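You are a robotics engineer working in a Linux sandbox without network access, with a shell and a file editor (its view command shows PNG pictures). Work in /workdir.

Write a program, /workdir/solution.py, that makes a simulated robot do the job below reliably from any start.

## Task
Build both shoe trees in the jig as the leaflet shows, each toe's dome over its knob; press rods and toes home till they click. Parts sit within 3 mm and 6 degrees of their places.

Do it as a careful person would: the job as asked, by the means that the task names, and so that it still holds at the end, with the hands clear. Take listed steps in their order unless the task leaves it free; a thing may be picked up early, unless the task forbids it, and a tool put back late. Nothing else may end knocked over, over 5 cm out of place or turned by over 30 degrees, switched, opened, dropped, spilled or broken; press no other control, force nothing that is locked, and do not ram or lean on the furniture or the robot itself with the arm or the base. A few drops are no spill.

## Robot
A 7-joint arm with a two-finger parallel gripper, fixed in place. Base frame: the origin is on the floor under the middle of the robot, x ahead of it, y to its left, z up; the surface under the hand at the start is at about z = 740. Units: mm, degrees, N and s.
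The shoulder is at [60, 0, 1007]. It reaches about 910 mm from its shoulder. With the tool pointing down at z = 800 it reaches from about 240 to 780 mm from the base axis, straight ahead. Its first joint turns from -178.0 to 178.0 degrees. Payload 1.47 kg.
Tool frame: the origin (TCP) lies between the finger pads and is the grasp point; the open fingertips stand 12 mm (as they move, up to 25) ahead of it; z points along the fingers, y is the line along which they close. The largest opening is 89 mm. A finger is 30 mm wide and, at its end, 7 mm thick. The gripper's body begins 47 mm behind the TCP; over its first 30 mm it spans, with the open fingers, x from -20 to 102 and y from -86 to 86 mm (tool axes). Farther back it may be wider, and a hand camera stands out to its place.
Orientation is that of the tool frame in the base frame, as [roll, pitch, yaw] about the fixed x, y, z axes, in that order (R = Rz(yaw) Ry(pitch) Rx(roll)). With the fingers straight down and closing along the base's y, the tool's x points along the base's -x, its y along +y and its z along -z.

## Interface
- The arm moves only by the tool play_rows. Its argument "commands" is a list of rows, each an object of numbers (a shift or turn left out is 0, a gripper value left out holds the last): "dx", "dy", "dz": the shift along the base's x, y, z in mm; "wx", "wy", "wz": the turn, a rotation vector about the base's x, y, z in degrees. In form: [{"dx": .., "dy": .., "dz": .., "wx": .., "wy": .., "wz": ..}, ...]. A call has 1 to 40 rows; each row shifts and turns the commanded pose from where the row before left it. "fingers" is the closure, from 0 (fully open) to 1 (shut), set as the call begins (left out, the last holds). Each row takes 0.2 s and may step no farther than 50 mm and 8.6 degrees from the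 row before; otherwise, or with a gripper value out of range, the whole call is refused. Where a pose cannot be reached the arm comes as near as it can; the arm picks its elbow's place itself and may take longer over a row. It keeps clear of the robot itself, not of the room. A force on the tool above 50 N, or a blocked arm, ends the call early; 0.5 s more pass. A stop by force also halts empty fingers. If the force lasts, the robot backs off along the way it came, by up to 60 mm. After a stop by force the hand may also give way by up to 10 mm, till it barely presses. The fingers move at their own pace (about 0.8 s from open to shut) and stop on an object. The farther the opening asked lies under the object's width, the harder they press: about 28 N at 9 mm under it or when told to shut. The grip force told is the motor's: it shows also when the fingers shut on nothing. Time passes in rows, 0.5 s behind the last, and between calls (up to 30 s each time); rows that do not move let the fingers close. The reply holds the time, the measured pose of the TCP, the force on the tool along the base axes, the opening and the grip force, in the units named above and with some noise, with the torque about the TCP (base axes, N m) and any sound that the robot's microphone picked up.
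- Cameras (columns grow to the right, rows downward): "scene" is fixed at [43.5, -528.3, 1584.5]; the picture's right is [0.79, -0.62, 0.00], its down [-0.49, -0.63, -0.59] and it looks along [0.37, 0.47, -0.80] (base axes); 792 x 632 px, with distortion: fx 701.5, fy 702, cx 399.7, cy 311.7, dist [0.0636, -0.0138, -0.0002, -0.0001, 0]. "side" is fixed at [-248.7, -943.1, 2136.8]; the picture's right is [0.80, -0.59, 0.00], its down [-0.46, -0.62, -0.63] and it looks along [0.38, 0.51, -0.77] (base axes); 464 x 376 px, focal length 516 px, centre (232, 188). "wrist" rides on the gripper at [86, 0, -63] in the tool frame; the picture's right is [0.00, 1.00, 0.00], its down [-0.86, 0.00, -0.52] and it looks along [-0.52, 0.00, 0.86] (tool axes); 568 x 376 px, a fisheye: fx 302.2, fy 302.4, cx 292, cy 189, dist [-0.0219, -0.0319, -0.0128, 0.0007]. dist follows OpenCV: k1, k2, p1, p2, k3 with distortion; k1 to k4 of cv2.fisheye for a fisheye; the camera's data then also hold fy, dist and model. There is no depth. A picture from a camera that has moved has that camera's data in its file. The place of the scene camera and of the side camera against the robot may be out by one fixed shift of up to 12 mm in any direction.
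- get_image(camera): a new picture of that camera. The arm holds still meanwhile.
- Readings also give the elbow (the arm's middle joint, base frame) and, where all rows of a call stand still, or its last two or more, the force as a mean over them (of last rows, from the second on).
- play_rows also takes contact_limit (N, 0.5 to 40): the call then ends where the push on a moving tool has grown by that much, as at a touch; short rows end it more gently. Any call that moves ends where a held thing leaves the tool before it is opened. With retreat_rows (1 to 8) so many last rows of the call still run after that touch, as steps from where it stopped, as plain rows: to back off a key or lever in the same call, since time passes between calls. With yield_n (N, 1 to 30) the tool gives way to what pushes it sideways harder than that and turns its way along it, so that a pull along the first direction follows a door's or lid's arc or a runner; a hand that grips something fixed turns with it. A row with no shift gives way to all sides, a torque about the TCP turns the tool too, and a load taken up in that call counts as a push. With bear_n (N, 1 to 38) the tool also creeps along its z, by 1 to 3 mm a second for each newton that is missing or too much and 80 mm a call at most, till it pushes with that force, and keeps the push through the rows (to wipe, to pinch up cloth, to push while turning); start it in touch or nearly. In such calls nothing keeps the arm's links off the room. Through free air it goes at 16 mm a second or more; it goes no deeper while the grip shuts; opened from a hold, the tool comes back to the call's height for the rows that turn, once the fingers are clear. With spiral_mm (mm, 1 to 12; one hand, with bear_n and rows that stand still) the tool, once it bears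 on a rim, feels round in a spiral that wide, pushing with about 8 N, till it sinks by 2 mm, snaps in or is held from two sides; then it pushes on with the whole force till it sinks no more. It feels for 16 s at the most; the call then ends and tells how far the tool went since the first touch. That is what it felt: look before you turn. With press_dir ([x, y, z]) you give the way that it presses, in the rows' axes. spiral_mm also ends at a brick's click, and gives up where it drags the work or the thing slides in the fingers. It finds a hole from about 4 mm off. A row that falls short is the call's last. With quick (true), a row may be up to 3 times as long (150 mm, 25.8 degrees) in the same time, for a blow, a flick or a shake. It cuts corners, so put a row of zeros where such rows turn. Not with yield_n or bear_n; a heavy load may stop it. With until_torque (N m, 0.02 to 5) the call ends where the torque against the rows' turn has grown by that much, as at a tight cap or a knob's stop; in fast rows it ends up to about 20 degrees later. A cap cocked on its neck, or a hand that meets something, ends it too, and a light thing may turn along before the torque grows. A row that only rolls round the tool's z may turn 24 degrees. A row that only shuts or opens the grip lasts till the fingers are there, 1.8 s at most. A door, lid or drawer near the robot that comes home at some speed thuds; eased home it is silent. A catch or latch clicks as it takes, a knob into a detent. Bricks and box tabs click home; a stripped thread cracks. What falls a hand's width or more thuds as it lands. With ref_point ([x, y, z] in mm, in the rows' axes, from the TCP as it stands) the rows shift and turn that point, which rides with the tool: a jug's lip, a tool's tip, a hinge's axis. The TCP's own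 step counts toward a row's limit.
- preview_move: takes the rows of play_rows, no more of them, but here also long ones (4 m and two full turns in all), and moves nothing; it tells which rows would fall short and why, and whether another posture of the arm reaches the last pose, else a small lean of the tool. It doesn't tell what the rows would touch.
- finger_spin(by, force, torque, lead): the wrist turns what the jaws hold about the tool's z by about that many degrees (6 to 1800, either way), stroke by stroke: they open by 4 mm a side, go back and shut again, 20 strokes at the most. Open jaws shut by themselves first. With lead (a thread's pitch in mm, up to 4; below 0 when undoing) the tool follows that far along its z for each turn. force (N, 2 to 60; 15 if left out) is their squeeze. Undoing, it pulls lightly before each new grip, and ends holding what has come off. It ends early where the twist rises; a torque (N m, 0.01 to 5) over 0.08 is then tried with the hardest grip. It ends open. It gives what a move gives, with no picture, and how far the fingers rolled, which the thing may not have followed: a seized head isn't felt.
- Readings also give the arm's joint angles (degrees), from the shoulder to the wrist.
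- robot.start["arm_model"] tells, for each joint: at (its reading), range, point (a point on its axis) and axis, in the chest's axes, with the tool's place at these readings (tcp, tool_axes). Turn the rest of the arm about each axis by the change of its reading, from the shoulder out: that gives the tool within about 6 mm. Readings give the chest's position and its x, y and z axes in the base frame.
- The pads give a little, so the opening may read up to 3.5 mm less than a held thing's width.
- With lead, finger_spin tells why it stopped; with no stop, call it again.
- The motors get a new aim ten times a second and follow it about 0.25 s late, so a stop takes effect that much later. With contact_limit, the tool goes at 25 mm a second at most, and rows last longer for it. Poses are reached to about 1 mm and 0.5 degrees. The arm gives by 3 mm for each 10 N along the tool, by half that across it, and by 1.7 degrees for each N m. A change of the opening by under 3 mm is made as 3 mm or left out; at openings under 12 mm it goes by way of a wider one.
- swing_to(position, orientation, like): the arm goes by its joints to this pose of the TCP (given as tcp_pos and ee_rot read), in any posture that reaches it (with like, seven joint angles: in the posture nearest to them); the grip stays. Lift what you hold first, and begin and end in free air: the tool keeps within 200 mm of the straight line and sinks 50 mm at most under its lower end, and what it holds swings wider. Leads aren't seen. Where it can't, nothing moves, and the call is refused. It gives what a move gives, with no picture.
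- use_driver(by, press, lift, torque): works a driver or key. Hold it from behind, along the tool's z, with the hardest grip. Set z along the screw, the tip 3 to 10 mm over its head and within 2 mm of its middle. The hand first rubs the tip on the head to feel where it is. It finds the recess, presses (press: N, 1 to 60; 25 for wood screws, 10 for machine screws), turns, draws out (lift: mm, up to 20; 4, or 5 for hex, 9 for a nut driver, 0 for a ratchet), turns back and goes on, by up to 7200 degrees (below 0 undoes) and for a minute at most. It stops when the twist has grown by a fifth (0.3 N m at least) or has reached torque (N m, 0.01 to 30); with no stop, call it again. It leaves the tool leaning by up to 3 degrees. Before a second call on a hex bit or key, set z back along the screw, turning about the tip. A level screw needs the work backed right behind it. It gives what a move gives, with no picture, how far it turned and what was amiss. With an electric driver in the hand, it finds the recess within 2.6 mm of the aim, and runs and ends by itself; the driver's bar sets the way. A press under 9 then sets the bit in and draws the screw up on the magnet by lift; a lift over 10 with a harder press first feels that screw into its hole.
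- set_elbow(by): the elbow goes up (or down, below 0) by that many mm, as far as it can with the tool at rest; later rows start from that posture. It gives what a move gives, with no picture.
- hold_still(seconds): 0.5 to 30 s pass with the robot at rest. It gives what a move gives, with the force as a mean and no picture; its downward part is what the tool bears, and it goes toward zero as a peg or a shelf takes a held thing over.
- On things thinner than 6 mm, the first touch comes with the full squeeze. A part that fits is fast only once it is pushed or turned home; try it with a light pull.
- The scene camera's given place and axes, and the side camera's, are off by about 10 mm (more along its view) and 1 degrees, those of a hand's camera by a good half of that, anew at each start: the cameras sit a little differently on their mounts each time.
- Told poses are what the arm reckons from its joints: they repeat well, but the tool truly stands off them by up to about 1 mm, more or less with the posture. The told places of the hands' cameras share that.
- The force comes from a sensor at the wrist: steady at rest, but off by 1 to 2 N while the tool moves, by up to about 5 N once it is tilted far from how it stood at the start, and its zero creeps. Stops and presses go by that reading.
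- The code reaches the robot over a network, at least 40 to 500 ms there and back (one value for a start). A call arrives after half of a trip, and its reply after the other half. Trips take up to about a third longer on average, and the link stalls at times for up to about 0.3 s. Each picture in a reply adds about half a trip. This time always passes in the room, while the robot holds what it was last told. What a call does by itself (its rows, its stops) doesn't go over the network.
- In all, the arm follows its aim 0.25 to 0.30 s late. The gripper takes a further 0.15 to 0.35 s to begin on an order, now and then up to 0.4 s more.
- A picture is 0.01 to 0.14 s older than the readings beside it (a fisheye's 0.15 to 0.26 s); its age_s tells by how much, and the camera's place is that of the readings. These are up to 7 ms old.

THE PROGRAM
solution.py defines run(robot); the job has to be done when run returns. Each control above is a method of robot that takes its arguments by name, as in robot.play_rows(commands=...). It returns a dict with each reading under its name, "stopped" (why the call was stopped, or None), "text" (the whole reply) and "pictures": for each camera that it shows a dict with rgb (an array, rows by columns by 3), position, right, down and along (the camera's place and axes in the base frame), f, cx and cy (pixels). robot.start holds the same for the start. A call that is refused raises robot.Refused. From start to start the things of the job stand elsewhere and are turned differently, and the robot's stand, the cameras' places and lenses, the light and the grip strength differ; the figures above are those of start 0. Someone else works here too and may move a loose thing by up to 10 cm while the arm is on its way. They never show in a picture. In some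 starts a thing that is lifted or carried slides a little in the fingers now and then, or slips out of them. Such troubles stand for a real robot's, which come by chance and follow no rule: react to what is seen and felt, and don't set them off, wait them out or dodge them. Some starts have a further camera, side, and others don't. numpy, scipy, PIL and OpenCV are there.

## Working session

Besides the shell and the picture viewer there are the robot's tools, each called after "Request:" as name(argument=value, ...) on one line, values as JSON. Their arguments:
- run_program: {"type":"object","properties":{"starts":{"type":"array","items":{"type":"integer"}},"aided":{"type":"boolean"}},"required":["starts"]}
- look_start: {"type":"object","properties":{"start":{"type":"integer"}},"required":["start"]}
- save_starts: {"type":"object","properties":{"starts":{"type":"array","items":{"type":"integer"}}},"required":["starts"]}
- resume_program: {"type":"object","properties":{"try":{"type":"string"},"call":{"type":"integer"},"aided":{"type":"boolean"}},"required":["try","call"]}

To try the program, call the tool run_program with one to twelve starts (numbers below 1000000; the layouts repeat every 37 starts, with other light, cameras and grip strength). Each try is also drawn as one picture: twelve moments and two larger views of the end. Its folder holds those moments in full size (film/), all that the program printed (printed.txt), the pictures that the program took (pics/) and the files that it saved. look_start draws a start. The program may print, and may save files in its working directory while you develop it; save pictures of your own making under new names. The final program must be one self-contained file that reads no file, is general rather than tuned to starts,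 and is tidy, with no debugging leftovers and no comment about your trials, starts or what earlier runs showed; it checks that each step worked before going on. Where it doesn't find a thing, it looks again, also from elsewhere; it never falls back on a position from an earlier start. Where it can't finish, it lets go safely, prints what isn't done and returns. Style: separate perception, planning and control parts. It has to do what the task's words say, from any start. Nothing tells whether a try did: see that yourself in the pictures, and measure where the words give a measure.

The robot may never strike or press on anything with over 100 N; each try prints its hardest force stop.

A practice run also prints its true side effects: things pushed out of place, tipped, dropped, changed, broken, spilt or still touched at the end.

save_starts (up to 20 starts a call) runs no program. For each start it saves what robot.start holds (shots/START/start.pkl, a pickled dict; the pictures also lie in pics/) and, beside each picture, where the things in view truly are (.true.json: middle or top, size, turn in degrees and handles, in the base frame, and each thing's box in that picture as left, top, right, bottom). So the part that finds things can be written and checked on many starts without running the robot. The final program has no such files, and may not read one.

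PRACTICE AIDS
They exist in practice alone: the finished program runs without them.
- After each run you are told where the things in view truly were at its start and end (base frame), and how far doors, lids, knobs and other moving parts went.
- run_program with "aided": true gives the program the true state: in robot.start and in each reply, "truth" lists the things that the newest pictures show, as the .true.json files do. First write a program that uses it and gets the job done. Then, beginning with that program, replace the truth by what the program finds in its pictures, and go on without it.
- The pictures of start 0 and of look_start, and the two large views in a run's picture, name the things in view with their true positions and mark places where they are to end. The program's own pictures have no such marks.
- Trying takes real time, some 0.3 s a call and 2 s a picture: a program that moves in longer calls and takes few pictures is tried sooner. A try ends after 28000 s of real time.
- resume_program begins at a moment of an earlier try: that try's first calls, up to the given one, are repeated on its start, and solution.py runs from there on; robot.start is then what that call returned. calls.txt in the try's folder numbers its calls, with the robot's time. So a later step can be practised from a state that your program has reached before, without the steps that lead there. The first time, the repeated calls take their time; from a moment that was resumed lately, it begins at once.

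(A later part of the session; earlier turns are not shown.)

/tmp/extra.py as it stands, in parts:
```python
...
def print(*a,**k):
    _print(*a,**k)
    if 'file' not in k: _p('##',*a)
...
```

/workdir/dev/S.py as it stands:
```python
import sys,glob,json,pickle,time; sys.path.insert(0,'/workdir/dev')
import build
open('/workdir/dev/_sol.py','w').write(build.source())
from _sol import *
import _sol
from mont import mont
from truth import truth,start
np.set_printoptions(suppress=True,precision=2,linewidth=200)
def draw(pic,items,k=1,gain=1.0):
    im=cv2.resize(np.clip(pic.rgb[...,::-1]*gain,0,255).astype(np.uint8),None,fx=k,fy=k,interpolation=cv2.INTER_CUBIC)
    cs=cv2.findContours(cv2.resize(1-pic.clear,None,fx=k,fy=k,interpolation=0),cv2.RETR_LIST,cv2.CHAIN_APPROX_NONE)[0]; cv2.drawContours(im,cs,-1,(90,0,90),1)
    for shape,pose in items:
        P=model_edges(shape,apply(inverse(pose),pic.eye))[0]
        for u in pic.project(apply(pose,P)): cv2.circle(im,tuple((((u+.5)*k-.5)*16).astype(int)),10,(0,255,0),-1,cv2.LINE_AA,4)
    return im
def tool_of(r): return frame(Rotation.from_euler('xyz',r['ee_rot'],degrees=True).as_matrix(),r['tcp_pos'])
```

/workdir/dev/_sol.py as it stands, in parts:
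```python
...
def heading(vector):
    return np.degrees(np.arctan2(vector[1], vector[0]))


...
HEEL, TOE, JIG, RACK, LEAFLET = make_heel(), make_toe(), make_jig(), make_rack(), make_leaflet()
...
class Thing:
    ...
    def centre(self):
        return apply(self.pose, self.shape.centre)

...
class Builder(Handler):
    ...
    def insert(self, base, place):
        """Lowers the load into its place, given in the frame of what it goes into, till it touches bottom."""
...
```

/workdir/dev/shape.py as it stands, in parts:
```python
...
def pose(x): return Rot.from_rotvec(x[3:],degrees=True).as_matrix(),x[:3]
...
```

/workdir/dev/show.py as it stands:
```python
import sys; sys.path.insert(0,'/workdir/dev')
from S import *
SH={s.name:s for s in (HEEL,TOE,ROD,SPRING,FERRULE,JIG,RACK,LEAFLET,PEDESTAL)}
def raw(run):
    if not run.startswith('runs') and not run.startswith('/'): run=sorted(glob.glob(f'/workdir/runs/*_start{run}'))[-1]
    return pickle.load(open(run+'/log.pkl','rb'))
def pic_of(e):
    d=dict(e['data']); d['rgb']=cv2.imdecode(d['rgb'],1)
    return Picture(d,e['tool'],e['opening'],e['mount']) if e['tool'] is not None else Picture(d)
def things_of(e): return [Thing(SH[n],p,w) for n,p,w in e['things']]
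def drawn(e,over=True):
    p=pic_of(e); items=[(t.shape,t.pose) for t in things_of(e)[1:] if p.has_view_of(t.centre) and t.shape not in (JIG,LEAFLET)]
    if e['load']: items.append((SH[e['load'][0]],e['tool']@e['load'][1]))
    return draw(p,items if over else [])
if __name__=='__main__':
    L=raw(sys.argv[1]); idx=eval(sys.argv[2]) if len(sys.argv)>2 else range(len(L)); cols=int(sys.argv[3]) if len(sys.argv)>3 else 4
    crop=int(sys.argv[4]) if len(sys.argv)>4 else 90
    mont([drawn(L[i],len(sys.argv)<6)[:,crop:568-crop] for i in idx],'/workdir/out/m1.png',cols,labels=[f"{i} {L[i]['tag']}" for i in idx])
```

Request:
run_program(starts=[244,245,246,247,248,249,250,251,252,253,254,255], aided=true)

```text
start 244: the program ran to its end; ended at 927 s after 485 calls; force stops 0; side effects: none; picture: runs/041_start244/film.png
truly, at the start (base frame, mm): heel block middle [186.0, 521.0, 775.0], turned 99.0 degrees; coil spring middle [612.0, 249.0, 790.0], turned 113.0 degrees; spring ferrule middle [689.0, 355.0, 746.0], turned -167.0 degrees; coil spring middle [627.0, 213.0, 790.0], turned 113.0 degrees; spring ferrule middle [757.0, 258.0, 746.0], turned -143.0 degrees; heel block middle [238.0, 374.0, 775.0], turned 47.0 degrees; coil spring middle [643.0, 176.0, 790.0], turned 113.0 degrees; spring ferrule middle [414.0, 288.0, 746.0], turned -89.0 degrees; coil spring middle [658.0, 139.0, 790.0], turned 113.0 degrees; spring ferrule middle [354.0, 320.0, 746.0], turned 33.0 degrees; brass rod middle [656.0, 268.0, 799.0], turned 113.0 degrees; brass rod middle [672.0, 231.0, 799.0], turned 113.0 degrees; toe block middle [329.0, 581.0, 755.0], turned -86.0 degrees; brass rod middle [687.0, 194.0, 799.0], turned 113.0 degrees; brass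 rod middle [702.0, 157.0, 799.0], turned 113.0 degrees; toe block middle [167.0, 771.0, 755.0], turned 66.0 degrees
truly, at the end (base frame, mm): heel block middle [506.0, 330.0, 791.0], turned -46.0 degrees; coil spring middle [417.0, 433.0, 848.0], turned -58.0 degrees; coil spring middle [523.0, 327.0, 848.0], turned -47.0 degrees; heel block middle [401.0, 435.0, 791.0], turned -45.0 degrees; coil spring middle [398.0, 452.0, 848.0], turned 12.0 degrees; coil spring middle [503.0, 346.0, 848.0], turned 149.0 degrees; brass rod middle [523.0, 326.0, 855.0], turned -45.0 degrees; brass rod middle [503.0, 346.0, 855.0], turned -16.0 degrees; toe block middle [511.0, 334.0, 946.0], turned -46.0 degrees; brass rod middle [397.0, 452.0, 855.0], turned -14.0 degrees; brass rod middle [417.0, 432.0, 855.0], turned -74.0 degrees; toe block middle [406.0, 440.0, 946.0], turned -45.0 degrees; shoe tree jig middle [460.0, 389.0, 765.0], turned -45.0 degrees
Trouble with a ferrule: it was not between the fingers.
Both shoe trees are built.

start 245: the program ran to its end; ended at 920 s after 433 calls; force stops 0; side effects: none; picture: runs/041_start245/film.png
truly, at the start (base frame, mm): heel block middle [458.0, 412.0, 775.0], turned -69.0 degrees; coil spring middle [586.0, 56.0, 790.0], turned 131.0 degrees; spring ferrule middle [338.0, 125.0, 746.0], turned 79.0 degrees; coil spring middle [612.0, 26.0, 790.0], turned 131.0 degrees; spring ferrule middle [653.0, 244.0, 746.0], turned 167.0 degrees; heel block middle [177.0, 574.0, 775.0], turned -11.0 degrees; coil spring middle [638.0, -5.0, 790.0], turned 131.0 degrees; spring ferrule middle [370.0, 190.0, 746.0], turned -117.0 degrees; coil spring middle [664.0, -35.0, 790.0], turned 131.0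 degrees; spring ferrule middle [612.0, -55.0, 746.0], turned -49.0 degrees; brass rod middle [623.0, 87.0, 799.0], turned 131.0 degrees; brass rod middle [649.0, 57.0, 799.0], turned 131.0 degrees; toe block middle [232.0, 289.0, 755.0], turned 48.0 degrees; brass rod middle [675.0, 26.0, 799.0], turned 131.0 degrees; brass rod middle [701.0, -4.0, 799.0], turned 131.0 degrees; toe block middle [277.0, 409.0, 755.0], turned -148.0 degrees
truly, at the end (base frame, mm): heel block middle [400.0, 294.0, 791.0], turned -46.0 degrees; coil spring middle [397.0, 311.0, 848.0], turned -150.0 degrees; spring ferrule middle [397.0, 311.0, 877.0], turned 35.0 degrees; coil spring middle [416.0, 291.0, 848.0], turned -172.0 degrees; spring ferrule middle [502.0, 204.0, 877.0], turned 34.0 degrees; heel block middle [506.0, 187.0, 791.0], turned -42.0 degrees; coil spring middle [503.0, 203.0, 848.0], turned 150.0 degrees; spring ferrule middle [523.0, 185.0, 877.0], turned -129.0 degrees; coil spring middle [522.0, 185.0, 848.0], turned 166.0 degrees; spring ferrule middle [416.0, 290.0, 877.0], turned 54.0 degrees; brass rod middle [502.0, 204.0, 855.0], turned -164.0 degrees; brass rod middle [523.0, 185.0, 855.0], turned -13.0 degrees; toe block middle [405.0, 299.0, 946.0], turned -46.0 degrees; brass rod middle [416.0, 291.0, 855.0], turned -136.0 degrees; brass rod middle [397.0, 311.0, 855.0], turned 14.0 degrees; toe block middle [511.0, 192.0, 946.0], turned -44.0 degrees
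Both shoe trees are built.

start 246: the program ran to its end; ended at 851 s after 436 calls; force stops 0; side effects: none; picture: runs/041_start246/film.png
truly, at the start (base frame, mm): heel block middle [248.0, 544.0, 775.0], turned 59.0 degrees; coil spring middle [602.0, 264.0, 790.0], turned 144.0 degrees; spring ferrule middle [645.0, 500.0, 746.0], turned -19.0 degrees; coil spring middle [634.0, 240.0, 790.0], turned 144.0 degrees; spring ferrule middle [562.0, 128.0, 746.0], turned 17.0 degrees; heel block middle [336.0, 675.0, 775.0], turned -97.0 degrees; coil spring middle [667.0, 216.0, 790.0], turned 144.0 degrees; spring ferrule middle [633.0, 380.0, 746.0], turned -115.0 degrees; coil spring middle [699.0, 193.0, 790.0], turned 144.0 degrees; spring ferrule middle [503.0, 278.0, 746.0], turned -61.0 degrees; brass rod middle [631.0, 302.0, 799.0], turned 144.0 degrees; brass rod middle [663.0, 279.0, 799.0], turned 144.0 degrees; toe block middle [90.0, 506.0, 755.0], turned -2.0 degrees; brass rod middle [695.0, 255.0, 799.0], turned 144.0 degrees; brass rod middle [727.0, 231.0, 799.0], turned 144.0 degrees; toe block middle [250.0, 789.0, 755.0], turned -49.0 degrees
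truly, at the end (base frame, mm): heel block middle [470.0, 365.0, 791.0], turned -45.0 degrees; coil spring middle [362.0, 488.0, 848.0], turned -165.0 degrees; coil spring middle [467.0, 381.0, 848.0], turned -31.0 degrees; heel block middle [365.0, 471.0, 791.0], turned -46.0 degrees; coil spring middle [381.0, 467.0, 848.0], turned 15.0 degrees; coil spring middle [487.0, 362.0, 848.0], turned -2.0 degrees; spring ferrule middle [381.0, 468.0, 877.0], turned 133.0 degrees; brass rod middle [467.0, 381.0, 855.0], turned -179.0 degrees; brass rod middle [487.0, 361.0, 855.0], turned -15.0 degrees; toe block middle [370.0, 476.0, 946.0], turned -45.0 degrees; brass rod middle [381.0, 467.0, 855.0], turned -166.0 degrees; brass rod middle [362.0, 487.0, 855.0], turned -90.0 degrees; toe block middle [475.0, 370.0, 946.0], turned -45.0 degrees; shoe tree jig middle [424.0, 424.0, 765.0], turned -45.0 degrees
Both shoe trees are built.

start 247: the program ran to its end; ended at 1263 s after 582 calls; force stops 0; side effects: none; picture: runs/041_start247/film.png
truly, at the start (base frame, mm): heel block middle [716.0, 220.0, 775.0], turned 113.0 degrees; coil spring middle [599.0, -377.0, 790.0], turned 68.0 degrees; spring ferrule middle [469.0, -533.0, 746.0], turned 126.0 degrees; coil spring middle [584.0, -414.0, 790.0], turned 68.0 degrees; spring ferrule middle [425.0, -384.0, 746.0], turned 165.0 degrees; heel block middle [376.0, -90.0, 775.0], turned 10.0 degrees; coil spring middle [569.0, -451.0, 790.0], turned 68.0 degrees; spring ferrule middle [468.0, -624.0, 746.0], turned -16.0 degrees; coil spring middle [554.0, -488.0, 790.0], turned 68.0 degrees; spring ferrule middle [658.0, -157.0, 746.0], turned -39.0 degrees; brass rod middle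 [644.0, -395.0, 799.0], turned 68.0 degrees; brass rod middle [629.0, -432.0, 799.0], turned 68.0 degrees; toe block middle [731.0, 70.0, 755.0], turned 130.0 degrees; brass rod middle [614.0, -469.0, 799.0], turned 68.0 degrees; brass rod middle [598.0, -506.0, 799.0], turned 68.0 degrees; toe block middle [391.0, 22.0, 755.0], turned -77.0 degrees
truly, at the end (base frame, mm): heel block middle [491.0, -125.0, 791.0], turned -90.0 degrees; coil spring middle [501.0, -138.0, 848.0], turned -62.0 degrees; spring ferrule middle [501.0, -261.0, 877.0], turned -157.0 degrees; coil spring middle [500.0, -260.0, 848.0], turned -75.0 degrees; spring ferrule middle [501.0, -288.0, 877.0], turned -89.0 degrees; heel block middle [491.0, -275.0, 791.0], turned -89.0 degrees; coil spring middle [501.0, -288.0, 848.0], turned -96.0 degrees; spring ferrule middle [501.0, -111.0, 877.0], turned 115.0 degrees; coil spring middle [501.0, -111.0, 848.0], turned 105.0 degrees; spring ferrule middle [501.0, -138.0, 877.0], turned 158.0 degrees; brass rod middle [500.0, -261.0, 855.0], turned 61.0 degrees; brass rod middle [501.0, -289.0, 855.0], turned -179.0 degrees; toe block middle [498.0, -275.0, 946.0], turned -89.0 degrees; brass rod middle [501.0, -139.0, 855.0], turned 105.0 degrees; brass rod middle [501.0, -111.0, 855.0], turned -165.0 degrees; toe block middle [498.0, -125.0, 946.0], turned -90.0 degrees
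Trouble with a heel: it slipped in the fingers.
Trouble with a heel: it is not where it was.
Trouble with a toe: it slipped in the fingers.
Trouble with a toe: there is no clear way.
Trouble with a toe: it slipped in the fingers.
Both shoe trees are built.

start 248: the program ran to its end; ended at 1091 s after 481 calls; force stops 0; side effects: none; picture: runs/041_start248/film.png
truly, at the start (base frame, mm): heel block middle [361.0, 670.0, 775.0], turned 5.0 degrees; coil spring middle [509.0, 252.0, 790.0], turned 171.0 degrees; spring ferrule middle [354.0, 354.0, 746.0], turned 59.0 degrees; coil spring middle [548.0, 246.0, 790.0], turned 171.0 degrees; spring ferrule middle [531.0, 479.0, 746.0], turned -101.0 degrees; heel block middle [141.0, 602.0, 775.0], turned -100.0 degrees; coil spring middle [588.0, 240.0, 790.0], turned 171.0 degrees; spring ferrule middle [388.0, 280.0, 746.0], turned 73.0 degrees; coil spring middle [627.0, 233.0, 790.0], turned 171.0 degrees; spring ferrule middle [737.0, 187.0, 746.0], turned 113.0 degrees; brass rod middle [517.0, 300.0, 799.0], turned 171.0 degrees; brass rod middle [556.0, 293.0, 799.0], turned 171.0 degrees; toe block middle [454.0, 601.0, 755.0], turned 136.0 degrees; brass rod middle [596.0, 287.0, 799.0], turned 171.0 degrees; brass rod middle [635.0, 281.0, 799.0], turned 171.0 degrees; toe block middle [225.0, 755.0, 755.0], turned -153.0 degrees
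truly, at the end (base frame, mm): heel block middle [329.0, 507.0, 791.0], turned -45.0 degrees; coil spring middle [326.0, 523.0, 848.0], turned 13.0 degrees; coil spring middle [346.0, 504.0, 848.0], turned 11.0 degrees; heel block middle [436.0, 401.0, 791.0], turned -46.0 degrees; coil spring middle [433.0, 418.0, 848.0], turned -51.0 degrees; coil spring middle [452.0, 398.0, 848.0], turned -42.0 degrees; spring ferrule middle [326.0, 523.0, 877.0], turned 120.0 degrees; brass rod middle [452.0, 397.0, 855.0], turned 29.0 degrees; brass rod middle [432.0, 417.0, 855.0], turned 0.0 degrees; toe block middle [334.0, 511.0, 946.0], turned -45.0 degrees; brass rod middle [346.0, 503.0, 855.0], turned -166.0 degrees; brass rod middle [326.0, 523.0, 855.0], turned 30.0 degrees; toe block middle [440.0, 405.0, 946.0], turned -45.0 degrees; shoe tree jig middle [389.0, 460.0, 765.0], turned -45.0 degrees
Both shoe trees are built.

start 249: the program ran to its end; ended at 1017 s after 534 calls; force stops 0; side effects: none; picture: runs/041_start249/film.png
truly, at the start (base frame, mm): heel block middle [336.0, 280.0, 775.0], turned 173.0 degrees; coil spring middle [635.0, -56.0, 790.0], turned 72.0 degrees; spring ferrule middle [430.0, -185.0, 746.0], turned -178.0 degrees; coil spring middle [623.0, -94.0, 790.0], turned 72.0 degrees; spring ferrule middle [589.0, 77.0, 746.0], turned -6.0 degrees; heel block middle [366.0, 137.0, 775.0], turned 160.0 degrees; coil spring middle [610.0, -132.0, 790.0], turned 72.0 degrees; spring ferrule middle [398.0, -231.0, 746.0], turned 109.0 degrees; coil spring middle [598.0, -170.0, 790.0], turned 72.0 degrees; spring ferrule middle [502.0, -207.0, 746.0], turned 43.0 degrees; brass rod middle [681.0, -71.0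, 799.0], turned 72.0 degrees; brass rod middle [668.0, -109.0, 799.0], turned 72.0 degrees; toe block middle [311.0, 426.0, 755.0], turned -95.0 degrees; brass rod middle [656.0, -147.0, 799.0], turned 72.0 degrees; brass rod middle [644.0, -185.0, 799.0], turned 72.0 degrees; toe block middle [533.0, 337.0, 755.0], turned 177.0 degrees
truly, at the end (base frame, mm): heel block middle [491.0, -25.0, 791.0], turned -89.0 degrees; coil spring middle [501.0, -38.0, 848.0], turned 123.0 degrees; spring ferrule middle [500.0, 139.0, 877.0], turned 73.0 degrees; coil spring middle [499.0, 111.0, 848.0], turned -57.0 degrees; spring ferrule middle [501.0, -38.0, 877.0], turned 71.0 degrees; heel block middle [490.0, 125.0, 791.0], turned -88.0 degrees; coil spring middle [499.0, 139.0, 848.0], turned -89.0 degrees; spring ferrule middle [501.0, -11.0, 877.0], turned -29.0 degrees; coil spring middle [499.0, -10.0, 848.0], turned -89.0 degrees; spring ferrule middle [499.0, 112.0, 877.0], turned 23.0 degrees; brass rod middle [501.0, -38.0, 855.0], turned -59.0 degrees; brass rod middle [500.0, -10.0, 855.0], turned -74.0 degrees; toe block middle [311.0, 426.0, 755.0], turned -95.0 degrees; brass rod middle [500.0, 111.0, 855.0], turned -59.0 degrees; brass rod middle [499.0, 139.0, 855.0], turned -74.0 degrees; toe block middle [533.0, 338.0, 755.0], turned 177.0 degrees
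Trouble with a ferrule: it is not seen in its place.
Trouble with a ferrule: it is not seen in its place.
Stopped, as no more ferrules are to be found. Not done: the ferrules, toes.

start 250: the program ran to its end; ended at 962 s after 453 calls; force stops 0; side effects: none; picture: runs/041_start250/film.png
truly, at the start (base frame, mm): heel block middle [494.0, 33.0, 775.0], turned -84.0 degrees; coil spring middle [411.0, -390.0, 790.0], turned 104.0 degrees; spring ferrule middle [297.0, -225.0, 746.0], turned -170.0 degrees; coil spring middle [420.0, -429.0, 790.0], turned 104.0 degrees; spring ferrule middle [338.0, -93.0, 746.0], turned -145.0 degrees; heel block middle [609.0, 75.0, 775.0], turned -174.0 degrees; coil spring middle [429.0, -468.0, 790.0], turned 104.0 degrees; spring ferrule middle [623.0, -268.0, 746.0], turned -163.0 degrees; coil spring middle [439.0, -507.0, 790.0], turned 104.0 degrees; spring ferrule middle [305.0, -481.0, 746.0], turned 35.0 degrees; brass rod middle [457.0, -379.0, 799.0], turned 104.0 degrees; brass rod middle [467.0, -418.0, 799.0], turned 104.0 degrees; toe block middle [331.0, 134.0, 755.0], turned 95.0 degrees; brass rod middle [476.0, -457.0, 799.0], turned 104.0 degrees; brass rod middle [486.0, -496.0, 799.0], turned 104.0 degrees; toe block middle [512.0, 196.0, 755.0], turned -37.0 degrees
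truly, at the end (base frame, mm): heel block middle [440.0, -75.0, 791.0], turned -88.0 degrees; coil spring middle [451.0, -90.0, 848.0], turned 118.0 degrees; spring ferrule middle [450.0, -90.0, 877.0], turned -93.0 degrees; coil spring middle [449.0, -62.0, 848.0], turned -14.0 degrees; spring ferrule middle [449.0, -62.0, 877.0], turned 143.0 degrees; heel block middle [441.0, -224.0, 791.0], turned -91.0 degrees; coil spring middle [450.0, -238.0, 848.0], turned -81.0 degrees; spring ferrule middle [451.0, -211.0, 877.0], turned 32.0 degrees; coil spring middle [451.0, -210.0, 848.0], turned 148.0 degrees; spring ferrule middle [451.0, -238.0, 877.0], turned -84.0 degrees; brass rod middle [450.0, -89.0, 855.0], turned -149.0 degrees; brass rod middle [451.0, -210.0, 855.0], turned 135.0 degrees; toe block middle [447.0, -75.0, 946.0], turned -89.0 degrees; brass rod middle [450.0, -238.0, 855.0], turned 119.0 degrees; brass rod middle [449.0, -61.0, 855.0], turned -10.0 degrees; toe block middle [448.0, -224.0, 946.0], turned -93.0 degrees
Both shoe trees are built.

start 251: the program ran to its end; ended at 840 s after 457 calls; force stops 0; side effects: none; picture: runs/041_start251/film.png
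truly, at the start (base frame, mm): heel block middle [149.0, 459.0, 775.0], turned -158.0 degrees; coil spring middle [658.0, 238.0, 790.0], turned 147.0 degrees; spring ferrule middle [309.0, 239.0, 746.0], turned -95.0 degrees; coil spring middle [692.0, 217.0, 790.0], turned 147.0 degrees; spring ferrule middle [550.0, 429.0, 746.0], turned -149.0 degrees; heel block middle [356.0, 577.0, 775.0], turned 78.0 degrees; coil spring middle [725.0, 195.0, 790.0], turned 147.0 degrees; spring ferrule middle [579.0, 354.0, 746.0], turned 144.0 degrees; coil spring middle [759.0, 174.0, 790.0], turned 147.0 degrees; spring ferrule middle [493.0, 114.0, 746.0], turned -152.0 degrees; brass rod middle [684.0, 279.0, 799.0], turned 147.0 degrees; brass rod middle [718.0, 257.0, 799.0], turned 147.0 degrees; toe block middle [41.0, 542.0, 755.0], turned 15.0 degrees; brass rod middle [751.0, 236.0, 799.0], turned 147.0 degrees; brass rod middle [785.0, 214.0, 799.0], turned 147.0 degrees; toe block middle [193.0, 609.0, 755.0], turned -104.0 degrees
truly, at the end (base frame, mm): heel block middle [365.0, 400.0, 791.0], turned -46.0 degrees; coil spring middle [467.0, 311.0, 848.0], turned -171.0 degrees; coil spring middle [487.0, 291.0, 848.0], turned -168.0 degrees; heel block middle [470.0, 295.0, 791.0], turned -46.0 degrees; coil spring middle [382.0, 397.0, 848.0], turned 7.0 degrees; coil spring middle [362.0, 417.0, 848.0], turned 152.0 degrees; brass rod middle [467.0, 311.0, 855.0], turned 14.0 degrees; brass rod middle [487.0, 291.0, 855.0], turned -150.0 degrees; toe block middle [370.0, 405.0, 946.0], turned -46.0 degrees; brass rod middle [381.0, 397.0, 855.0], turned -151.0 degrees; brass rod middle [362.0, 417.0, 855.0], turned 120.0 degrees; toe block middle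 [475.0, 299.0, 946.0], turned -45.0 degrees; shoe tree jig middle [424.0, 354.0, 765.0], turned -45.0 degrees
Trouble with a toe: it is not where it was.
Both shoe trees are built.

start 252: the program ran to its end; ended at 994 s after 499 calls; force stops 0; side effects: none; picture: runs/041_start252/film.png
truly, at the start (base frame, mm): heel block middle [723.0, 67.0, 775.0], turned -69.0 degrees; coil spring middle [568.0, -237.0, 790.0], turned 122.0 degrees; spring ferrule middle [716.0, -4.0, 746.0], turned 64.0 degrees; coil spring middle [589.0, -271.0, 790.0], turned 122.0 degrees; spring ferrule middle [470.0, -137.0, 746.0], turned -166.0 degrees; heel block middle [471.0, 236.0, 775.0], turned -122.0 degrees; coil spring middle [610.0, -305.0, 790.0], turned 122.0 degrees; spring ferrule middle [432.0, 111.0, 746.0], turned -17.0 degrees; coil spring middle [631.0, -339.0, 790.0], turned 122.0 degrees; spring ferrule middle [642.0, -153.0, 746.0], turned -95.0 degrees; brass rod middle [609.0, -212.0, 799.0], turned 122.0 degrees; brass rod middle [630.0, -246.0, 799.0], turned 122.0 degrees; toe block middle [689.0, 513.0, 755.0], turned -112.0 degrees; brass rod middle [651.0, -280.0, 799.0], turned 122.0 degrees; brass rod middle [672.0, -314.0, 799.0], turned 122.0 degrees; toe block middle [685.0, 373.0, 755.0], turned 139.0 degrees
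truly, at the end (base frame, mm): heel block middle [591.0, 126.0, 791.0], turned -91.0 degrees; coil spring middle [600.0, 140.0, 848.0], turned 149.0 degrees; spring ferrule middle [601.0, -38.0, 877.0], turned 34.0 degrees; coil spring middle [600.0, 112.0, 848.0], turned 97.0 degrees; spring ferrule middle [600.0, 112.0, 877.0], turned -135.0 degrees; heel block middle [591.0, -24.0, 791.0], turned -90.0 degrees; coil spring middle [601.0, -11.0, 848.0], turned 118.0 degrees; spring ferrule middle [600.0, 140.0, 877.0], turned -19.0 degrees; coil spring middle [601.0, -38.0, 848.0], turned 145.0 degrees; spring ferrule middle [601.0, -10.0, 877.0], turned -66.0 degrees; brass rod middle [600.0, 112.0, 855.0], turned -46.0 degrees; brass rod middle [601.0, -38.0, 855.0], turned -30.0 degrees; toe block middle [598.0, 126.0, 946.0], turned -91.0 degrees; brass rod middle [601.0, -10.0, 855.0], turned 135.0 degrees; brass rod middle [600.0, 140.0, 855.0], turned 165.0 degrees; toe block middle [598.0, -24.0, 946.0], turned -90.0 degrees
Trouble with a toe: it is not where it was.
Trouble with a toe: it is not where it was.
Trouble with a toe: it is not where it was.
Both shoe trees are built.

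start 253: the program ran to its end; ended at 949 s after 416 calls; force stops 0; side effects: none; picture: runs/041_start253/film.png
truly, at the start (base frame, mm): heel block middle [274.0, -175.0, 775.0], turned 65.0 degrees; coil spring middle [416.0, -403.0, 790.0], turned 98.0 degrees; spring ferrule middle [551.0, -177.0, 746.0], turned 53.0 degrees; coil spring middle [422.0, -443.0, 790.0], turned 98.0 degrees; spring ferrule middle [572.0, -446.0, 746.0], turned 167.0 degrees; heel block middle [326.0, -57.0, 775.0], turned -115.0 degrees; coil spring middle [428.0, -483.0, 790.0], turned 98.0 degrees; spring ferrule middle [617.0, -167.0, 746.0], turned 7.0 degrees; coil spring middle [433.0, -522.0, 790.0], turned 98.0 degrees; spring ferrule middle [292.0, -509.0, 746.0], turned -85.0 degrees; brass rod middle [464.0, -397.0, 799.0], turned 98.0 degrees; brass rod middle [470.0, -436.0, 799.0], turned 98.0 degrees; toe block middle [476.0, 102.0, 755.0], turned 39.0 degrees; brass rod middle [475.0, -476.0, 799.0], turned 98.0 degrees; brass rod middle [481.0, -516.0, 799.0], turned 98.0 degrees; toe block middle [531.0, 347.0, 755.0], turned 99.0 degrees
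truly, at the end (base frame, mm): heel block middle [441.0, -76.0, 791.0], turned -90.0 degrees; coil spring middle [450.0, -89.0, 848.0], turned -77.0 degrees; coil spring middle [450.0, -62.0, 848.0], turned -19.0 degrees; heel block middle [441.0, -226.0, 791.0], turned -90.0 degrees; coil spring middle [450.0, -212.0, 848.0], turned 134.0 degrees; coil spring middle [451.0, -240.0, 848.0], turned 89.0 degrees; brass rod middle [450.0, -240.0, 855.0], turned -59.0 degrees; brass rod middle [450.0, -212.0, 855.0], turned -45.0 degrees; toe block middle [448.0, -226.0, 946.0], turned -89.0 degrees; brass rod middle [450.0, -90.0, 855.0], turned -30.0 degrees; brass rod middle [450.0, -62.0, 855.0], turned -14.0 degrees; toe block middle [448.0, -76.0, 946.0], turned -88.0 degrees; shoe tree jig middle [450.0, -150.0, 765.0], turned -90.0 degrees
Both shoe trees are built.

start 254: the program ran to its end; ended at 811 s after 424 calls; force stops 0; side effects: none; picture: runs/041_start254/film.png
truly, at the start (base frame, mm): heel block middle [345.0, 264.0, 775.0], turned -96.0 degrees; coil spring middle [486.0, -163.0, 790.0], turned 99.0 degrees; spring ferrule middle [287.0, -174.0, 746.0], turned 156.0 degrees; coil spring middle [492.0, -202.0, 790.0], turned 99.0 degrees; spring ferrule middle [346.0, 75.0, 746.0], turned -2.0 degrees; heel block middle [523.0, 452.0, 775.0], turned -112.0 degrees; coil spring middle [498.0, -242.0, 790.0], turned 99.0 degrees; spring ferrule middle [290.0, 105.0, 746.0], turned -36.0 degrees; coil spring middle [505.0, -281.0, 790.0], turned 99.0 degrees; spring ferrule middle [295.0, -123.0, 746.0], turned -98.0 degrees; brass rod middle [533.0, -155.0, 799.0], turned 99.0 degrees; brass rod middle [540.0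, -195.0, 799.0], turned 99.0 degrees; toe block middle [608.0, 26.0, 755.0], turned -95.0 degrees; brass rod middle [546.0, -234.0, 799.0], turned 99.0 degrees; brass rod middle [552.0, -274.0, 799.0], turned 99.0 degrees; toe block middle [588.0, 198.0, 755.0], turned 149.0 degrees
truly, at the end (base frame, mm): heel block middle [441.0, 125.0, 791.0], turned -90.0 degrees; coil spring middle [451.0, 139.0, 848.0], turned 150.0 degrees; coil spring middle [451.0, -39.0, 848.0], turned 90.0 degrees; heel block middle [441.0, -25.0, 791.0], turned -89.0 degrees; coil spring middle [450.0, 111.0, 848.0], turned -14.0 degrees; coil spring middle [450.0, -11.0, 848.0], turned -60.0 degrees; spring ferrule middle [450.0, 111.0, 877.0], turned 36.0 degrees; brass rod middle [451.0, 139.0, 855.0], turned -45.0 degrees; brass rod middle [451.0, -39.0, 855.0], turned -44.0 degrees; toe block middle [448.0, 125.0, 946.0], turned -90.0 degrees; brass rod middle [450.0, -11.0, 855.0], turned 136.0 degrees; brass rod middle [451.0, 111.0, 855.0], turned 0.0 degrees; toe block middle [448.0, -25.0, 946.0], turned -89.0 degrees; shoe tree jig middle [450.0, 50.0, 765.0], turned -90.0 degrees
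Both shoe trees are built.

start 255: the program ran to its end; ended at 899 s after 425 calls; force stops 0; side effects: none; picture: runs/041_start255/film.png
truly, at the start (base frame, mm): heel block middle [383.0, 216.0, 775.0], turned -5.0 degrees; coil spring middle [534.0, 193.0, 790.0], turned 137.0 degrees; spring ferrule middle [515.0, 6.0, 746.0], turned -144.0 degrees; coil spring middle [563.0, 165.0, 790.0], turned 137.0 degrees; spring ferrule middle [443.0, 178.0, 746.0], turned 85.0 degrees; heel block middle [258.0, 487.0, 775.0], turned 25.0 degrees; coil spring middle [592.0, 138.0, 790.0], turned 137.0 degrees; spring ferrule middle [547.0, 77.0, 746.0], turned 97.0 degrees; coil spring middle [621.0, 110.0, 790.0], turned 137.0 degrees; spring ferrule middle [606.0, 310.0, 746.0], turned -20.0 degrees; brass rod middle [567.0, 228.0, 799.0], turned 137.0 degrees; brass rod middle [596.0, 200.0, 799.0], turned 137.0 degrees; toe block middle [91.0, 519.0, 755.0], turned -112.0 degrees; brass rod middle [625.0, 173.0, 799.0], turned 137.0 degrees; brass rod middle [654.0, 145.0, 799.0], turned 137.0 degrees; toe block middle [269.0, 687.0, 755.0], turned 1.0 degrees
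truly, at the end (base frame, mm): heel block middle [365.0, 400.0, 791.0], turned -44.0 degrees; coil spring middle [382.0, 397.0, 848.0], turned 31.0 degrees; spring ferrule middle [381.0, 396.0, 877.0], turned 112.0 degrees; coil spring middle [487.0, 292.0, 848.0], turned -46.0 degrees; heel block middle [471.0, 294.0, 791.0], turned -45.0 degrees; coil spring middle [361.0, 417.0, 848.0], turned 3.0 degrees; spring ferrule middle [488.0, 292.0, 877.0], turned 126.0 degrees; coil spring middle [468.0, 311.0, 848.0], turned -47.0 degrees; spring ferrule middle [361.0, 417.0, 877.0], turned 25.0 degrees; brass rod middle [488.0, 291.0, 855.0], turned 16.0 degrees; brass rod middle [468.0, 311.0, 855.0], turned 0.0 degrees; toe block middle [369.0, 405.0, 946.0], turned -44.0 degrees; brass rod middle [381.0, 397.0, 855.0], turned 0.0 degrees; brass rod middle [361.0, 417.0, 855.0], turned 16.0 degrees; toe block middle [476.0, 299.0, 946.0], turned -45.0 degrees; shoe tree jig middle [424.0, 354.0, 765.0], turned -45.0 degrees
Both shoe trees are built.
```

```bash
cd /workdir; grep -n -B14 -A22 "not seen in its place" runs/041_start249/trace.txt | grep -v "confirm<search" | cut -c1-190 | head -90
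```

```text
296-692   #91 inspect<insert ferrule [ 0.  -0.  -0.  -0.  -0.   0.   0.1] 0.9 20
297-692   #91 confirm<insert heel [-0.3 -0.1  0.   0.   0.  -0.3  0.3] 0.73 69
298-697    feel<insert [500.3 133.2 935.7] F [ 0.1 -0.5  0.1] w 16.0 stopped in row 14: TOUCH  
299-698    truth-est(tool) [-0.1  0.5 -0.4] tilt 0 0.1
300-698   #92 inspect<insert ferrule [ 0.   0.   0.  -0.  -0.   0.   0.1] 0.9 20
301-698   #92 inspect<insert ferrule [ 0.   0.   0.  -0.  -0.   0.   0.1] 0.9 20
302-698   #92 confirm<insert heel [-0.1  0.2  0.   0.   0.   0.1  0.3] 0.7 69
303-709    feel<insert [505.7 148.  897.5] F [ 0.2 -0.3  0.1] w 16.0 stopped in row 11: TOUCH  
304-709  inserted [ 7.7 -2.1 -0.5] w 16.0 tilt 0.1
305-711    set_opening<release [505.7 148.  897.5] F [ 0.6 -0.4 -0.5] w 28.1  thud 
306-713   #93 confirm<is_seen ferrule [ 0.7  0.4 -1.6 -0.  -0.  -0.  -0.1] 0.43 27
307-727   #96 confirm<is_seen ferrule [ 0.5  1.4 -1.2  0.   0.   0.  -0.1] 0.4 27
308-727   #96 confirm<is_seen ferrule [ 0.2 -0.1 -0.3 -0.   0.  -0.  -0.2] 0.29 26
309-727   #96 confirm<is_seen ferrule [-0.6 -0.2  0.6  0.  -0.  -0.   0.1] 0.42 26
310:727 ## Trouble with a ferrule: it is not seen in its place.
311-730   #97 confirm<is_seen ferrule [-0.7 -0.5  0.3  0.  -0.  -0.   0. ] 0.31 22
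312-742   #100 confirm<is_seen ferrule [ 0.   0.9 -0.   0.   0.  -0.   0.2] 0.3 28
313-742   #100 confirm<is_seen ferrule [ 0.2 -0.4  0.2 -0.  -0.   0.  -0.1] 0.35 26
314-742   #100 confirm<is_seen ferrule [-0.7  0.1  0.9  0.   0.  -0.   0.1] 0.43 27
317-750    explain ferrule [530.7 230.3 746. ] [-0. -0.  1.] 0.98
318-760    explain ferrule [530.7 230.3 746. ] [ 0. -0.  1.] 0.98
319-760    explain ferrule [569.5 304.2 746. ] [0. 0. 1.] 0.36
320-760    explain ferrule [738.7 281.4 748. ] [0. 1. 0.] 0.48
321-760    explain ferrule [334.  387.4 746. ] [-0. -0.  1.] 0.49
322-760 approach ferrule [530.7 230.3 746. ] cost 2.0 final True w 16 z [ 0. -0. -1.]
323-769   #105 confirm<approach ferrule [ 0.2  0.1 -0.  -0.   0.  -0.  -0.1] 1.0 34
324-776   #106 confirm<take ferrule [ 0.1 -0.2  0.   0.  -0.   0.  -0. ] 0.96 28
325-777    set_opening<grip [530.8 230.2 765.6] F [ 0.4 -0.2 -0.6] w 15.6   
326-779    truth-est(tool) [-0.2 -0.2 -0.8] tilt 0 0.0
327-779   #107 inspect<take ferrule [-0.4  0.1 -0.5  0.  -0.  -0.   0.1] 0.95 20
328-779   #107 inspect<take ferrule [-0.4  0.1 -0.5  0.  -0.  -0.   0.1] 0.95 19
329-782    truth-est(tool) [ 0.5 -0.6 -0.5] tilt 0 0.2
330-782   #108 inspect<insert ferrule [-0.1  0.  -0.1  0.  -0.   0.   0.2] 1.0 19
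331-782   #108 inspect<insert ferrule [-0.1  0.  -0.1  0.  -0.   0.   0.2] 1.0 19
332-782   #108 confirm<insert heel [ 1.4  0.1  0.  -0.   0.  -1.2  0.2] 0.65 53
--
345-802   #111 inspect<insert ferrule [ 0.   0.  -0.   0.  -0.   0.   0.2] 1.0 19
346-802   #111 inspect<insert ferrule [ 0.   0.  -0.   0.  -0.   0.   0.2] 1.0 19
347-802   #111 confirm<insert heel [ 0.7 -0.4  0.   0.   0.  -0.1  0.1] 0.65 53
348-806    feel<insert [504.4 142.5 934.4] F [ 0.5 -0.3  0.2] w 15.6 stopped in row 13: TOUCH  
349-808    truth-est(tool) [ 0.4 -0.2 -1. ] tilt 1 0.5
350-808   #112 inspect<insert ferrule [ 0.   0.  -0.   0.  -0.  -0.   0.2] 1.0 19
351-808   #112 inspect<insert ferrule [ 0.   0.  -0.   0.  -0.  -0.   0.2] 1.0 19
352-808   #112 confirm<insert heel [ 0.8 -0.7  0.   0.   0.   0.8  0.1] 0.75 53
353-816    feel<insert [501.3 138.1 907.7] F [ 0.1 -0.2  0.6] w 15.6 stopped in row 8: TOUCH  
354-816  inserted [-3.3  1.4 10.1] w 15.6 tilt 0.1
355-820   #113 confirm<is_seen ferrule [-1.1  0.9 -0.6 -0.  -0.   0.  -0.2] 0.58 28
356-834   #116 confirm<is_seen ferrule [ 0.1  0.6 -0.1  0.   0.   0.   0.1] 0.49 28
357-834   #116 confirm<is_seen ferrule [ 1.1 -0.6  0.4  0.  -0.  -0.  -0.1] 0.26 27
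358-834   #116 confirm<is_seen ferrule [-0.5  0.1  0.5  0.  -0.   0.  -0. ] 0.34 26
359:834 ## Trouble with a ferrule: it is not seen in its place.
360-837   #117 confirm<is_seen ferrule [ 0.1 -0.2 -0.2  0.  -0.   0.   0. ] 0.26 24
361-849   #120 confirm<is_seen ferrule [-0.   0.4  0.1  0.   0.  -0.   0.1] 0.45 28
362-849   #120 confirm<is_seen ferrule [ 0.5 -0.4  0.4  0.   0.  -0.   0. ] 0.31 26
363-849   #120 confirm<is_seen ferrule [ 0.2 -0.1 -0.4  0.  -0.   0.  -0. ] 0.38 26
370-877    explain ferrule [569.9 296.8 746. ] [-0.  0.  1.] 0.34
371-877    explain ferrule [569.9 296.4 746. ] [ 0. -0.  1.] 0.46
372-877    explain ferrule [569.9 296.8 746. ] [-0.  0.  1.] 0.34
373-877    explain ferrule [569.9 296.4 746. ] [ 0. -0.  1.] 0.46
374-877    explain ferrule [569.9 296.8 746. ] [-0.  0.  1.] 0.34
375-877    explain ferrule [569.9 296.4 746. ] [ 0. -0.  1.] 0.46
379-930   !travel there is no clear way [ 474.7  473.5 1081.8] [ 0.3 -0.3 -0.9]
```

```bash
cd /workdir && grep -n -B4 -A5 "not where it was" runs/041_start252/trace.txt | grep -v "confirm<search" | cut -c1-190 | head -50; echo; grep -n -B5 -A6 "## Trouble" runs/041_start247/trace.txt | grep -v "confirm<search" | cut -c1-200 | head -70
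```

```text
240-601   #80 confirm<is_seen ferrule [ 0.4 -0.2  0.3 -0.  -0.   0.  -0.1] 0.86 30
241-601 approach toe [685.9 373.5 753.9] cost 8.8 final False w 77 z [ 0.1  0.  -1. ]
242-614   #81 confirm<approach toe [ 2.1  6.3  0.  -0.  -0.  -1.8  0. ] 0.03 307
243-614   #81 confirm<approach toe [ -6.5   7.6   0.2   0.   -0.7 -20.2   0.1] 0.04 313
244:614 ## Trouble with a toe: it is not where it was.
246-621    explain toe [734.5 388.9 755.8] [ 0.1 -1.  -0.2] 0.99
247-637    explain toe [734.6 389.1 755.3] [ 0.1 -1.  -0.2] 0.97
248-637 approach toe [734.6 389.1 755.3] cost 9.5 final False w 77 z [ 0.2  0.2 -1. ]
249-653   #87 confirm<approach toe [ 0.4 -0.4 -0.2 -0.2 -0.2 -0.1  0.2] 1.0 305
--
271-726    feel<put_down [597.7 408.5 795.9] F [-0.1 -0.1  1.4] w 76.3 stopped in row 12: TOUCH  
272-729 approach toe [611.3 400.4 803. ] cost 0.0 final True w 74 z [ 0. -0. -1.]
273-741   #95 confirm<approach toe [ 1.1  3.8 -0.   0.  -0.   9.3  0. ] 0.08 308
274-741   #95 confirm<approach toe [ 11.3 -11.   -0.2  -0.   -0.   15.1   0.2] 0.43 295
275:741 ## Trouble with a toe: it is not where it was.
277-754    explain toe [625.3 386.7 802.8] [-0. -0.  1.] 0.92
278-769    explain toe [625.1 386.9 802.5] [ 0. -0.  1.] 0.93
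279-769 approach toe [625.1 386.9 802.5] cost 3.2 final True w 74 z [-0.  0. -1.]
280-784   #101 confirm<approach toe [ 0.3 -0.1  0.3 -0.  -0.   0.2  0.1] 0.99 304
--
307-858    feel<put_down [593.4 420.2 776. ] F [-0.6  0.   1.3] w 78.4 stopped in row 12: TOUCH  
308-861 approach toe [585.8 400.  756.3] cost 4.8 final False w 77 z [ 0.2  0.5 -0.8]
309-876   #110 confirm<approach toe [-0.4 -4.9  0.7 -0.   0.3  0.9  0.1] 0.1 345
310-876   #110 confirm<approach toe [ 1.7 -3.3  0.2 -0.4  1.8 -2.1  0.1] 0.12 339
311:876 ## Trouble with a toe: it is not where it was.
312-888    explain toe [580.2 437.1 754.9] [ 0.1 -1.  -0.2] 0.98
313-903    explain toe [579.9 437.2 755.1] [ 0.1 -1.  -0.2] 0.97
314-903 approach toe [579.9 437.2 755.1] cost 5.1 final False w 77 z [ 0.7  0.4 -0.6]
315-914   #116 confirm<approach toe [ 0.4  0.2 -0.1 -0.4  0.5 -0.1  0.1] 0.99 307
316-921   #117 confirm<take toe [-0.  -0.4  0.3 -0.1  0.3  0.   0.4] 0.99 274

41-112    truth-est(tool) [ 0.6 -5.6 -0.3] tilt 0 0.0
42-112   #18 inspect<take heel [ 0.9  0.5 -0.2  0.2 -0.2 -0.1 -0.2] 0.96 205
43-112   #18 inspect<take heel [ 0.9  0.5 -0.2  0.2 -0.2 -0.1 -0.2] 0.96 205
44-115    travel<insert [668.2 151.6 861.9] F [-0.1  0.   0.1] w 14.3 stopped in row 7: the held thing left the tool; the commanded pose is now the measured one  
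45-115   !travel it slipped in the fingers [ 491.1 -124.9  867.8] [ 0. -0. -1.]
46:115 ## Trouble with a heel: it slipped in the fingers.
49-130    explain heel [593.8 140.5 764.6] [-0.  1.  0.] 0.94
50-144    explain heel [593.3 139.8 764.5] [-0.  1.  0.] 0.94
51-144 approach heel [593.3 139.8 764.5] cost 6.2 final False w 54 z [ 0.4  0.3 -0.9]
52-156   #24 confirm<approach heel [-0.4  2.8  0.   0.   0.   1.1 -0. ] 0.02 172
53-156   #24 confirm<approach heel [-11.4   4.6  -0.   -0.5   0.4  30.4  -0. ] 0.02 178
54:156 ## Trouble with a heel: it is not where it was.
58-170    explain heel [654.4 145.9 763.7] [0. 1. 0.] 0.98
59-184    explain heel [654.7 145.7 764.6] [-0.  1.  0.] 0.94
60-184 approach heel [654.7 145.7 764.6] cost 10.1 final False w 54 z [-0.1  0.  -1. ]
--
346-1029   #119 inspect<take toe [-0.5  0.1  0.3  0.  -0.3 -0.   0.6] 0.91 260
347-1029   #119 inspect<take toe [-0.5  0.1  0.3  0.  -0.3 -0.   0.6] 0.91 261
348-1029 put_down [619.8 114.5 773.5] [-0.  -1.  -0.2] z [-0.1  0.  -1. ]
349-1037    travel<put_down [564.9 123.6 827.8] F [ 0.5 -1.2 -1.7] w 11.2 stopped in row 10: the held thing left the tool; the commanded pose is now the measured one  
350-1037   !travel it slipped in the fingers [565.5 123.8 803.2] [-0.1  0.  -1. ]
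351:1037 ## Trouble with a toe: it slipped in the fingers.
352-1051    explain toe [522.2  94.4 754.5] [ 0.1 -1.  -0.2] 0.98
353-1064    explain toe [522.3  94.5 755.1] [ 0.1 -1.  -0.2] 0.98
354-1064 approach toe [522.3  94.5 755.1] cost 5.9 final False w 77 z [ 0.8 -0.  -0.6]
355-1071   !travel there is no clear way [462.7  96.3 813.2] [ 0.8 -0.1 -0.6]
356:1071 ## Trouble with a toe: there is no clear way.
357-1074 approach toe [522.3  94.5 755.1] cost 8.8 final False w 77 z [ 0.1  0.1 -1. ]
358-1082   #125 confirm<approach toe [-0.  -0.  -0.4 -0.1  0.  -0.2 -0.1] 1.0 338
359-1090   #126 confirm<take toe [ 0.2 -0.1  0.1  0.1  0.2  0.1 -0.1] 0.97 443
360-1092    set_opening<grip [527.6  91.9 771. ] F [ 0.7 -1.  -1. ] w 76.0   
361-1094    truth-est(tool) [ 0.3 -0.1  0.6] tilt 103 103.7
362-1094   #127 inspect<take toe [ 0.1 -0.4  0.3  0.1 -0.3 -0.  -0.1] 0.97 433
--
374-1133   #131 inspect<take toe [ 0.6  0.1  0.3 -0.3 -0.6  0.1  0.3] 0.98 269
375-1133   #131 inspect<take toe [ 0.6  0.1  0.3 -0.3 -0.6  0.1  0.3] 0.98 269
376-1133 put_down [560.  122.5 740. ] [-0.  0.  1.] z [ 0.   0.8 -0.7]
377-1140    travel<put_down [571.9 116.  903.1] F [ 1.   0.2 -2. ] w 41.5 stopped in row 5: the held thing left the tool; the commanded pose is now the measured one thud 
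378-1140   !travel it slipped in the fingers [559.7 112.7 828.3] [ 0.   0.8 -0.7]
379:1140 ## Trouble with a toe: it slipped in the fingers.
380-1158    explain toe [560.9 120.  754.8] [ 0.1 -1.  -0.2] 0.98
381-1170    explain toe [561.1 120.  755.2] [ 0.1 -1.  -0.2] 0.98
382-1170 approach toe [561.1 120.  755.2] cost 5.0 final False w 77 z [ 0.8 -0.2 -0.6]
383-1180   #137 confirm<approach toe [-0.4 -0.5 -0.5 -0.1  0.6 -0.1 -0.1] 1.0 289
384-1188   #138 confirm<take toe [-0.1  0.3  0.1  0.1  0.2  0.   0.1] 0.99 299
385-1190    set_opening<grip [561.4 118.4 768.6] F [ 0.9  0.2 -1.6] w 76.3   
```

```bash
cd /workdir && sed -n 262,297p runs/041_start249/trace.txt | grep -v "inspect<" | cut -c1-170; python3 - <<'E'
import sys; sys.path.insert(0,'/workdir/dev')
from show import *
L=raw('249'); last=None
for i,e in enumerate(L):
    H=[t for t in things_of(e) if t.shape is HEEL and t.where=='built in' and t.centre[1]>50]
    if H:
        s=(H[0].pose[:3,3].round(1).tolist(),round(heading(H[0].pose[:,0]),1))
        if s!=last: print(i,e['tag'][:16],s,e['load'] and e['load'][0]); last=s
E
python3 dev/show.py 249 "[84,86,89,91,92,93,108,113]" 4
```

```text
647   #84 confirm<insert heel [-0.1 -0.2  0.   0.   0.   1.3  0.3] 0.72 71
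652    feel<insert [503.4 141.8 935.5] F [ 0.  -0.8  0.2] w 16.0 stopped in row 12: TOUCH  
653    truth-est(tool) [ 0.4 -0.4  0.2] tilt 0 0.5
653   #85 confirm<insert heel [-0.3  0.5  0.   0.   0.  -0.5  0.3] 0.72 68
658    feel<insert [501.1 136.5 935.6] F [ 0.2 -0.4  0. ] w 16.0 stopped in row 14: TOUCH  
660    truth-est(tool) [-0.1 -0.8 -0.2] tilt 0 0.3
660   #86 confirm<insert heel [ 0.3  0.1  0.   0.   0.  -0.3  0.3] 0.69 70
665    feel<insert [504.2 144.9 935.4] F [-0.1 -0.2  0.3] w 16.0 stopped in row 13: TOUCH  
666    truth-est(tool) [-0.1 -0.5 -0.1] tilt 0 0.5
666   #87 confirm<insert heel [-0.2 -0.2  0.   0.   0.   0.1  0.3] 0.7 69
671    feel<insert [504.4 139.4 935.5] F [ 0.  -0.2  0.1] w 16.0 stopped in row 12: TOUCH  
672    truth-est(tool) [ 0.4 -1.  -0.1] tilt 1 0.4
672   #88 confirm<insert heel [ 0.3  0.1  0.   0.   0.  -0.1  0.3] 0.68 68
677    feel<insert [500.9 141.  935.7] F [-0.1 -0.5 -0.1] w 16.0 stopped in row 14: TOUCH  
679    truth-est(tool) [ 0.2 -0.3  0.3] tilt 0 0.1
679   #89 confirm<insert heel [-0.1 -0.3  0.   0.   0.   0.1  0.3] 0.69 69
684    feel<insert [500.4 135.  935.5] F [ 0.5 -0.4  0.3] w 16.0 stopped in row 13: TOUCH  
685    truth-est(tool) [ 0.4 -0.8 -0.5] tilt 0 0.6
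685   #90 confirm<insert heel [0.3 0.2 0.  0.  0.  0.1 0.3] 0.7 70
690    feel<insert [505.5 145.9 935.5] F [-0.2 -0.3  0.1] w 16.0 stopped in row 14: TOUCH  
692    truth-est(tool) [ 0.3 -0.5  0.3] tilt 1 0.4
692   #91 confirm<insert heel [-0.3 -0.1  0.   0.   0.  -0.3  0.3] 0.73 69
20 stands<build_in ([499.7, 124.6, 825.7], np.float64(90.1)) None
21 approach<fetch<b ([499.8, 124.5, 826.4], np.float64(90.7)) None
35 stands<build_in ([500.0, 124.6, 826.4], np.float64(90.5)) None
40 stands<build_in ([499.9, 124.7, 826.4], np.float64(91.6)) None
55 stands<build_in ([499.6, 124.6, 826.4], np.float64(92.4)) None
60 stands<build_in ([500.0, 124.6, 826.4], np.float64(91.0)) None
75 inspect<insert<b ([501.2, 125.5, 826.4], np.float64(88.4)) ferrule
76 inspect<insert<b ([501.1, 125.9, 826.4], np.float64(86.2)) ferrule
77 stands<build_in ([500.6, 126.6, 826.5], np.float64(84.4)) None
82 inspect<insert<b ([501.2, 126.6, 826.5], np.float64(84.0)) ferrule
83 inspect<insert<b ([501.5, 126.7, 826.5], np.float64(83.2)) ferrule
84 inspect<insert<b ([501.5, 126.5, 826.5], np.float64(83.1)) ferrule
85 inspect<insert<b ([501.4, 126.3, 826.5], np.float64(84.4)) ferrule
86 inspect<insert<b ([501.2, 126.8, 826.5], np.float64(83.9)) ferrule
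87 inspect<insert<b ([501.5, 126.9, 826.5], np.float64(83.6)) ferrule
88 inspect<insert<b ([501.3, 126.6, 826.6], np.float64(83.7)) ferrule
89 inspect<insert<b ([501.5, 126.8, 826.6], np.float64(83.6)) ferrule
90 inspect<insert<b ([501.4, 126.5, 826.6], np.float64(83.7)) ferrule
91 inspect<insert<b ([501.8, 126.7, 826.6], np.float64(83.8)) ferrule
92 inspect<insert<b ([501.5, 126.7, 826.6], np.float64(83.5)) ferrule
93 stands<build_in ([501.4, 126.9, 826.7], np.float64(83.6)) None
```

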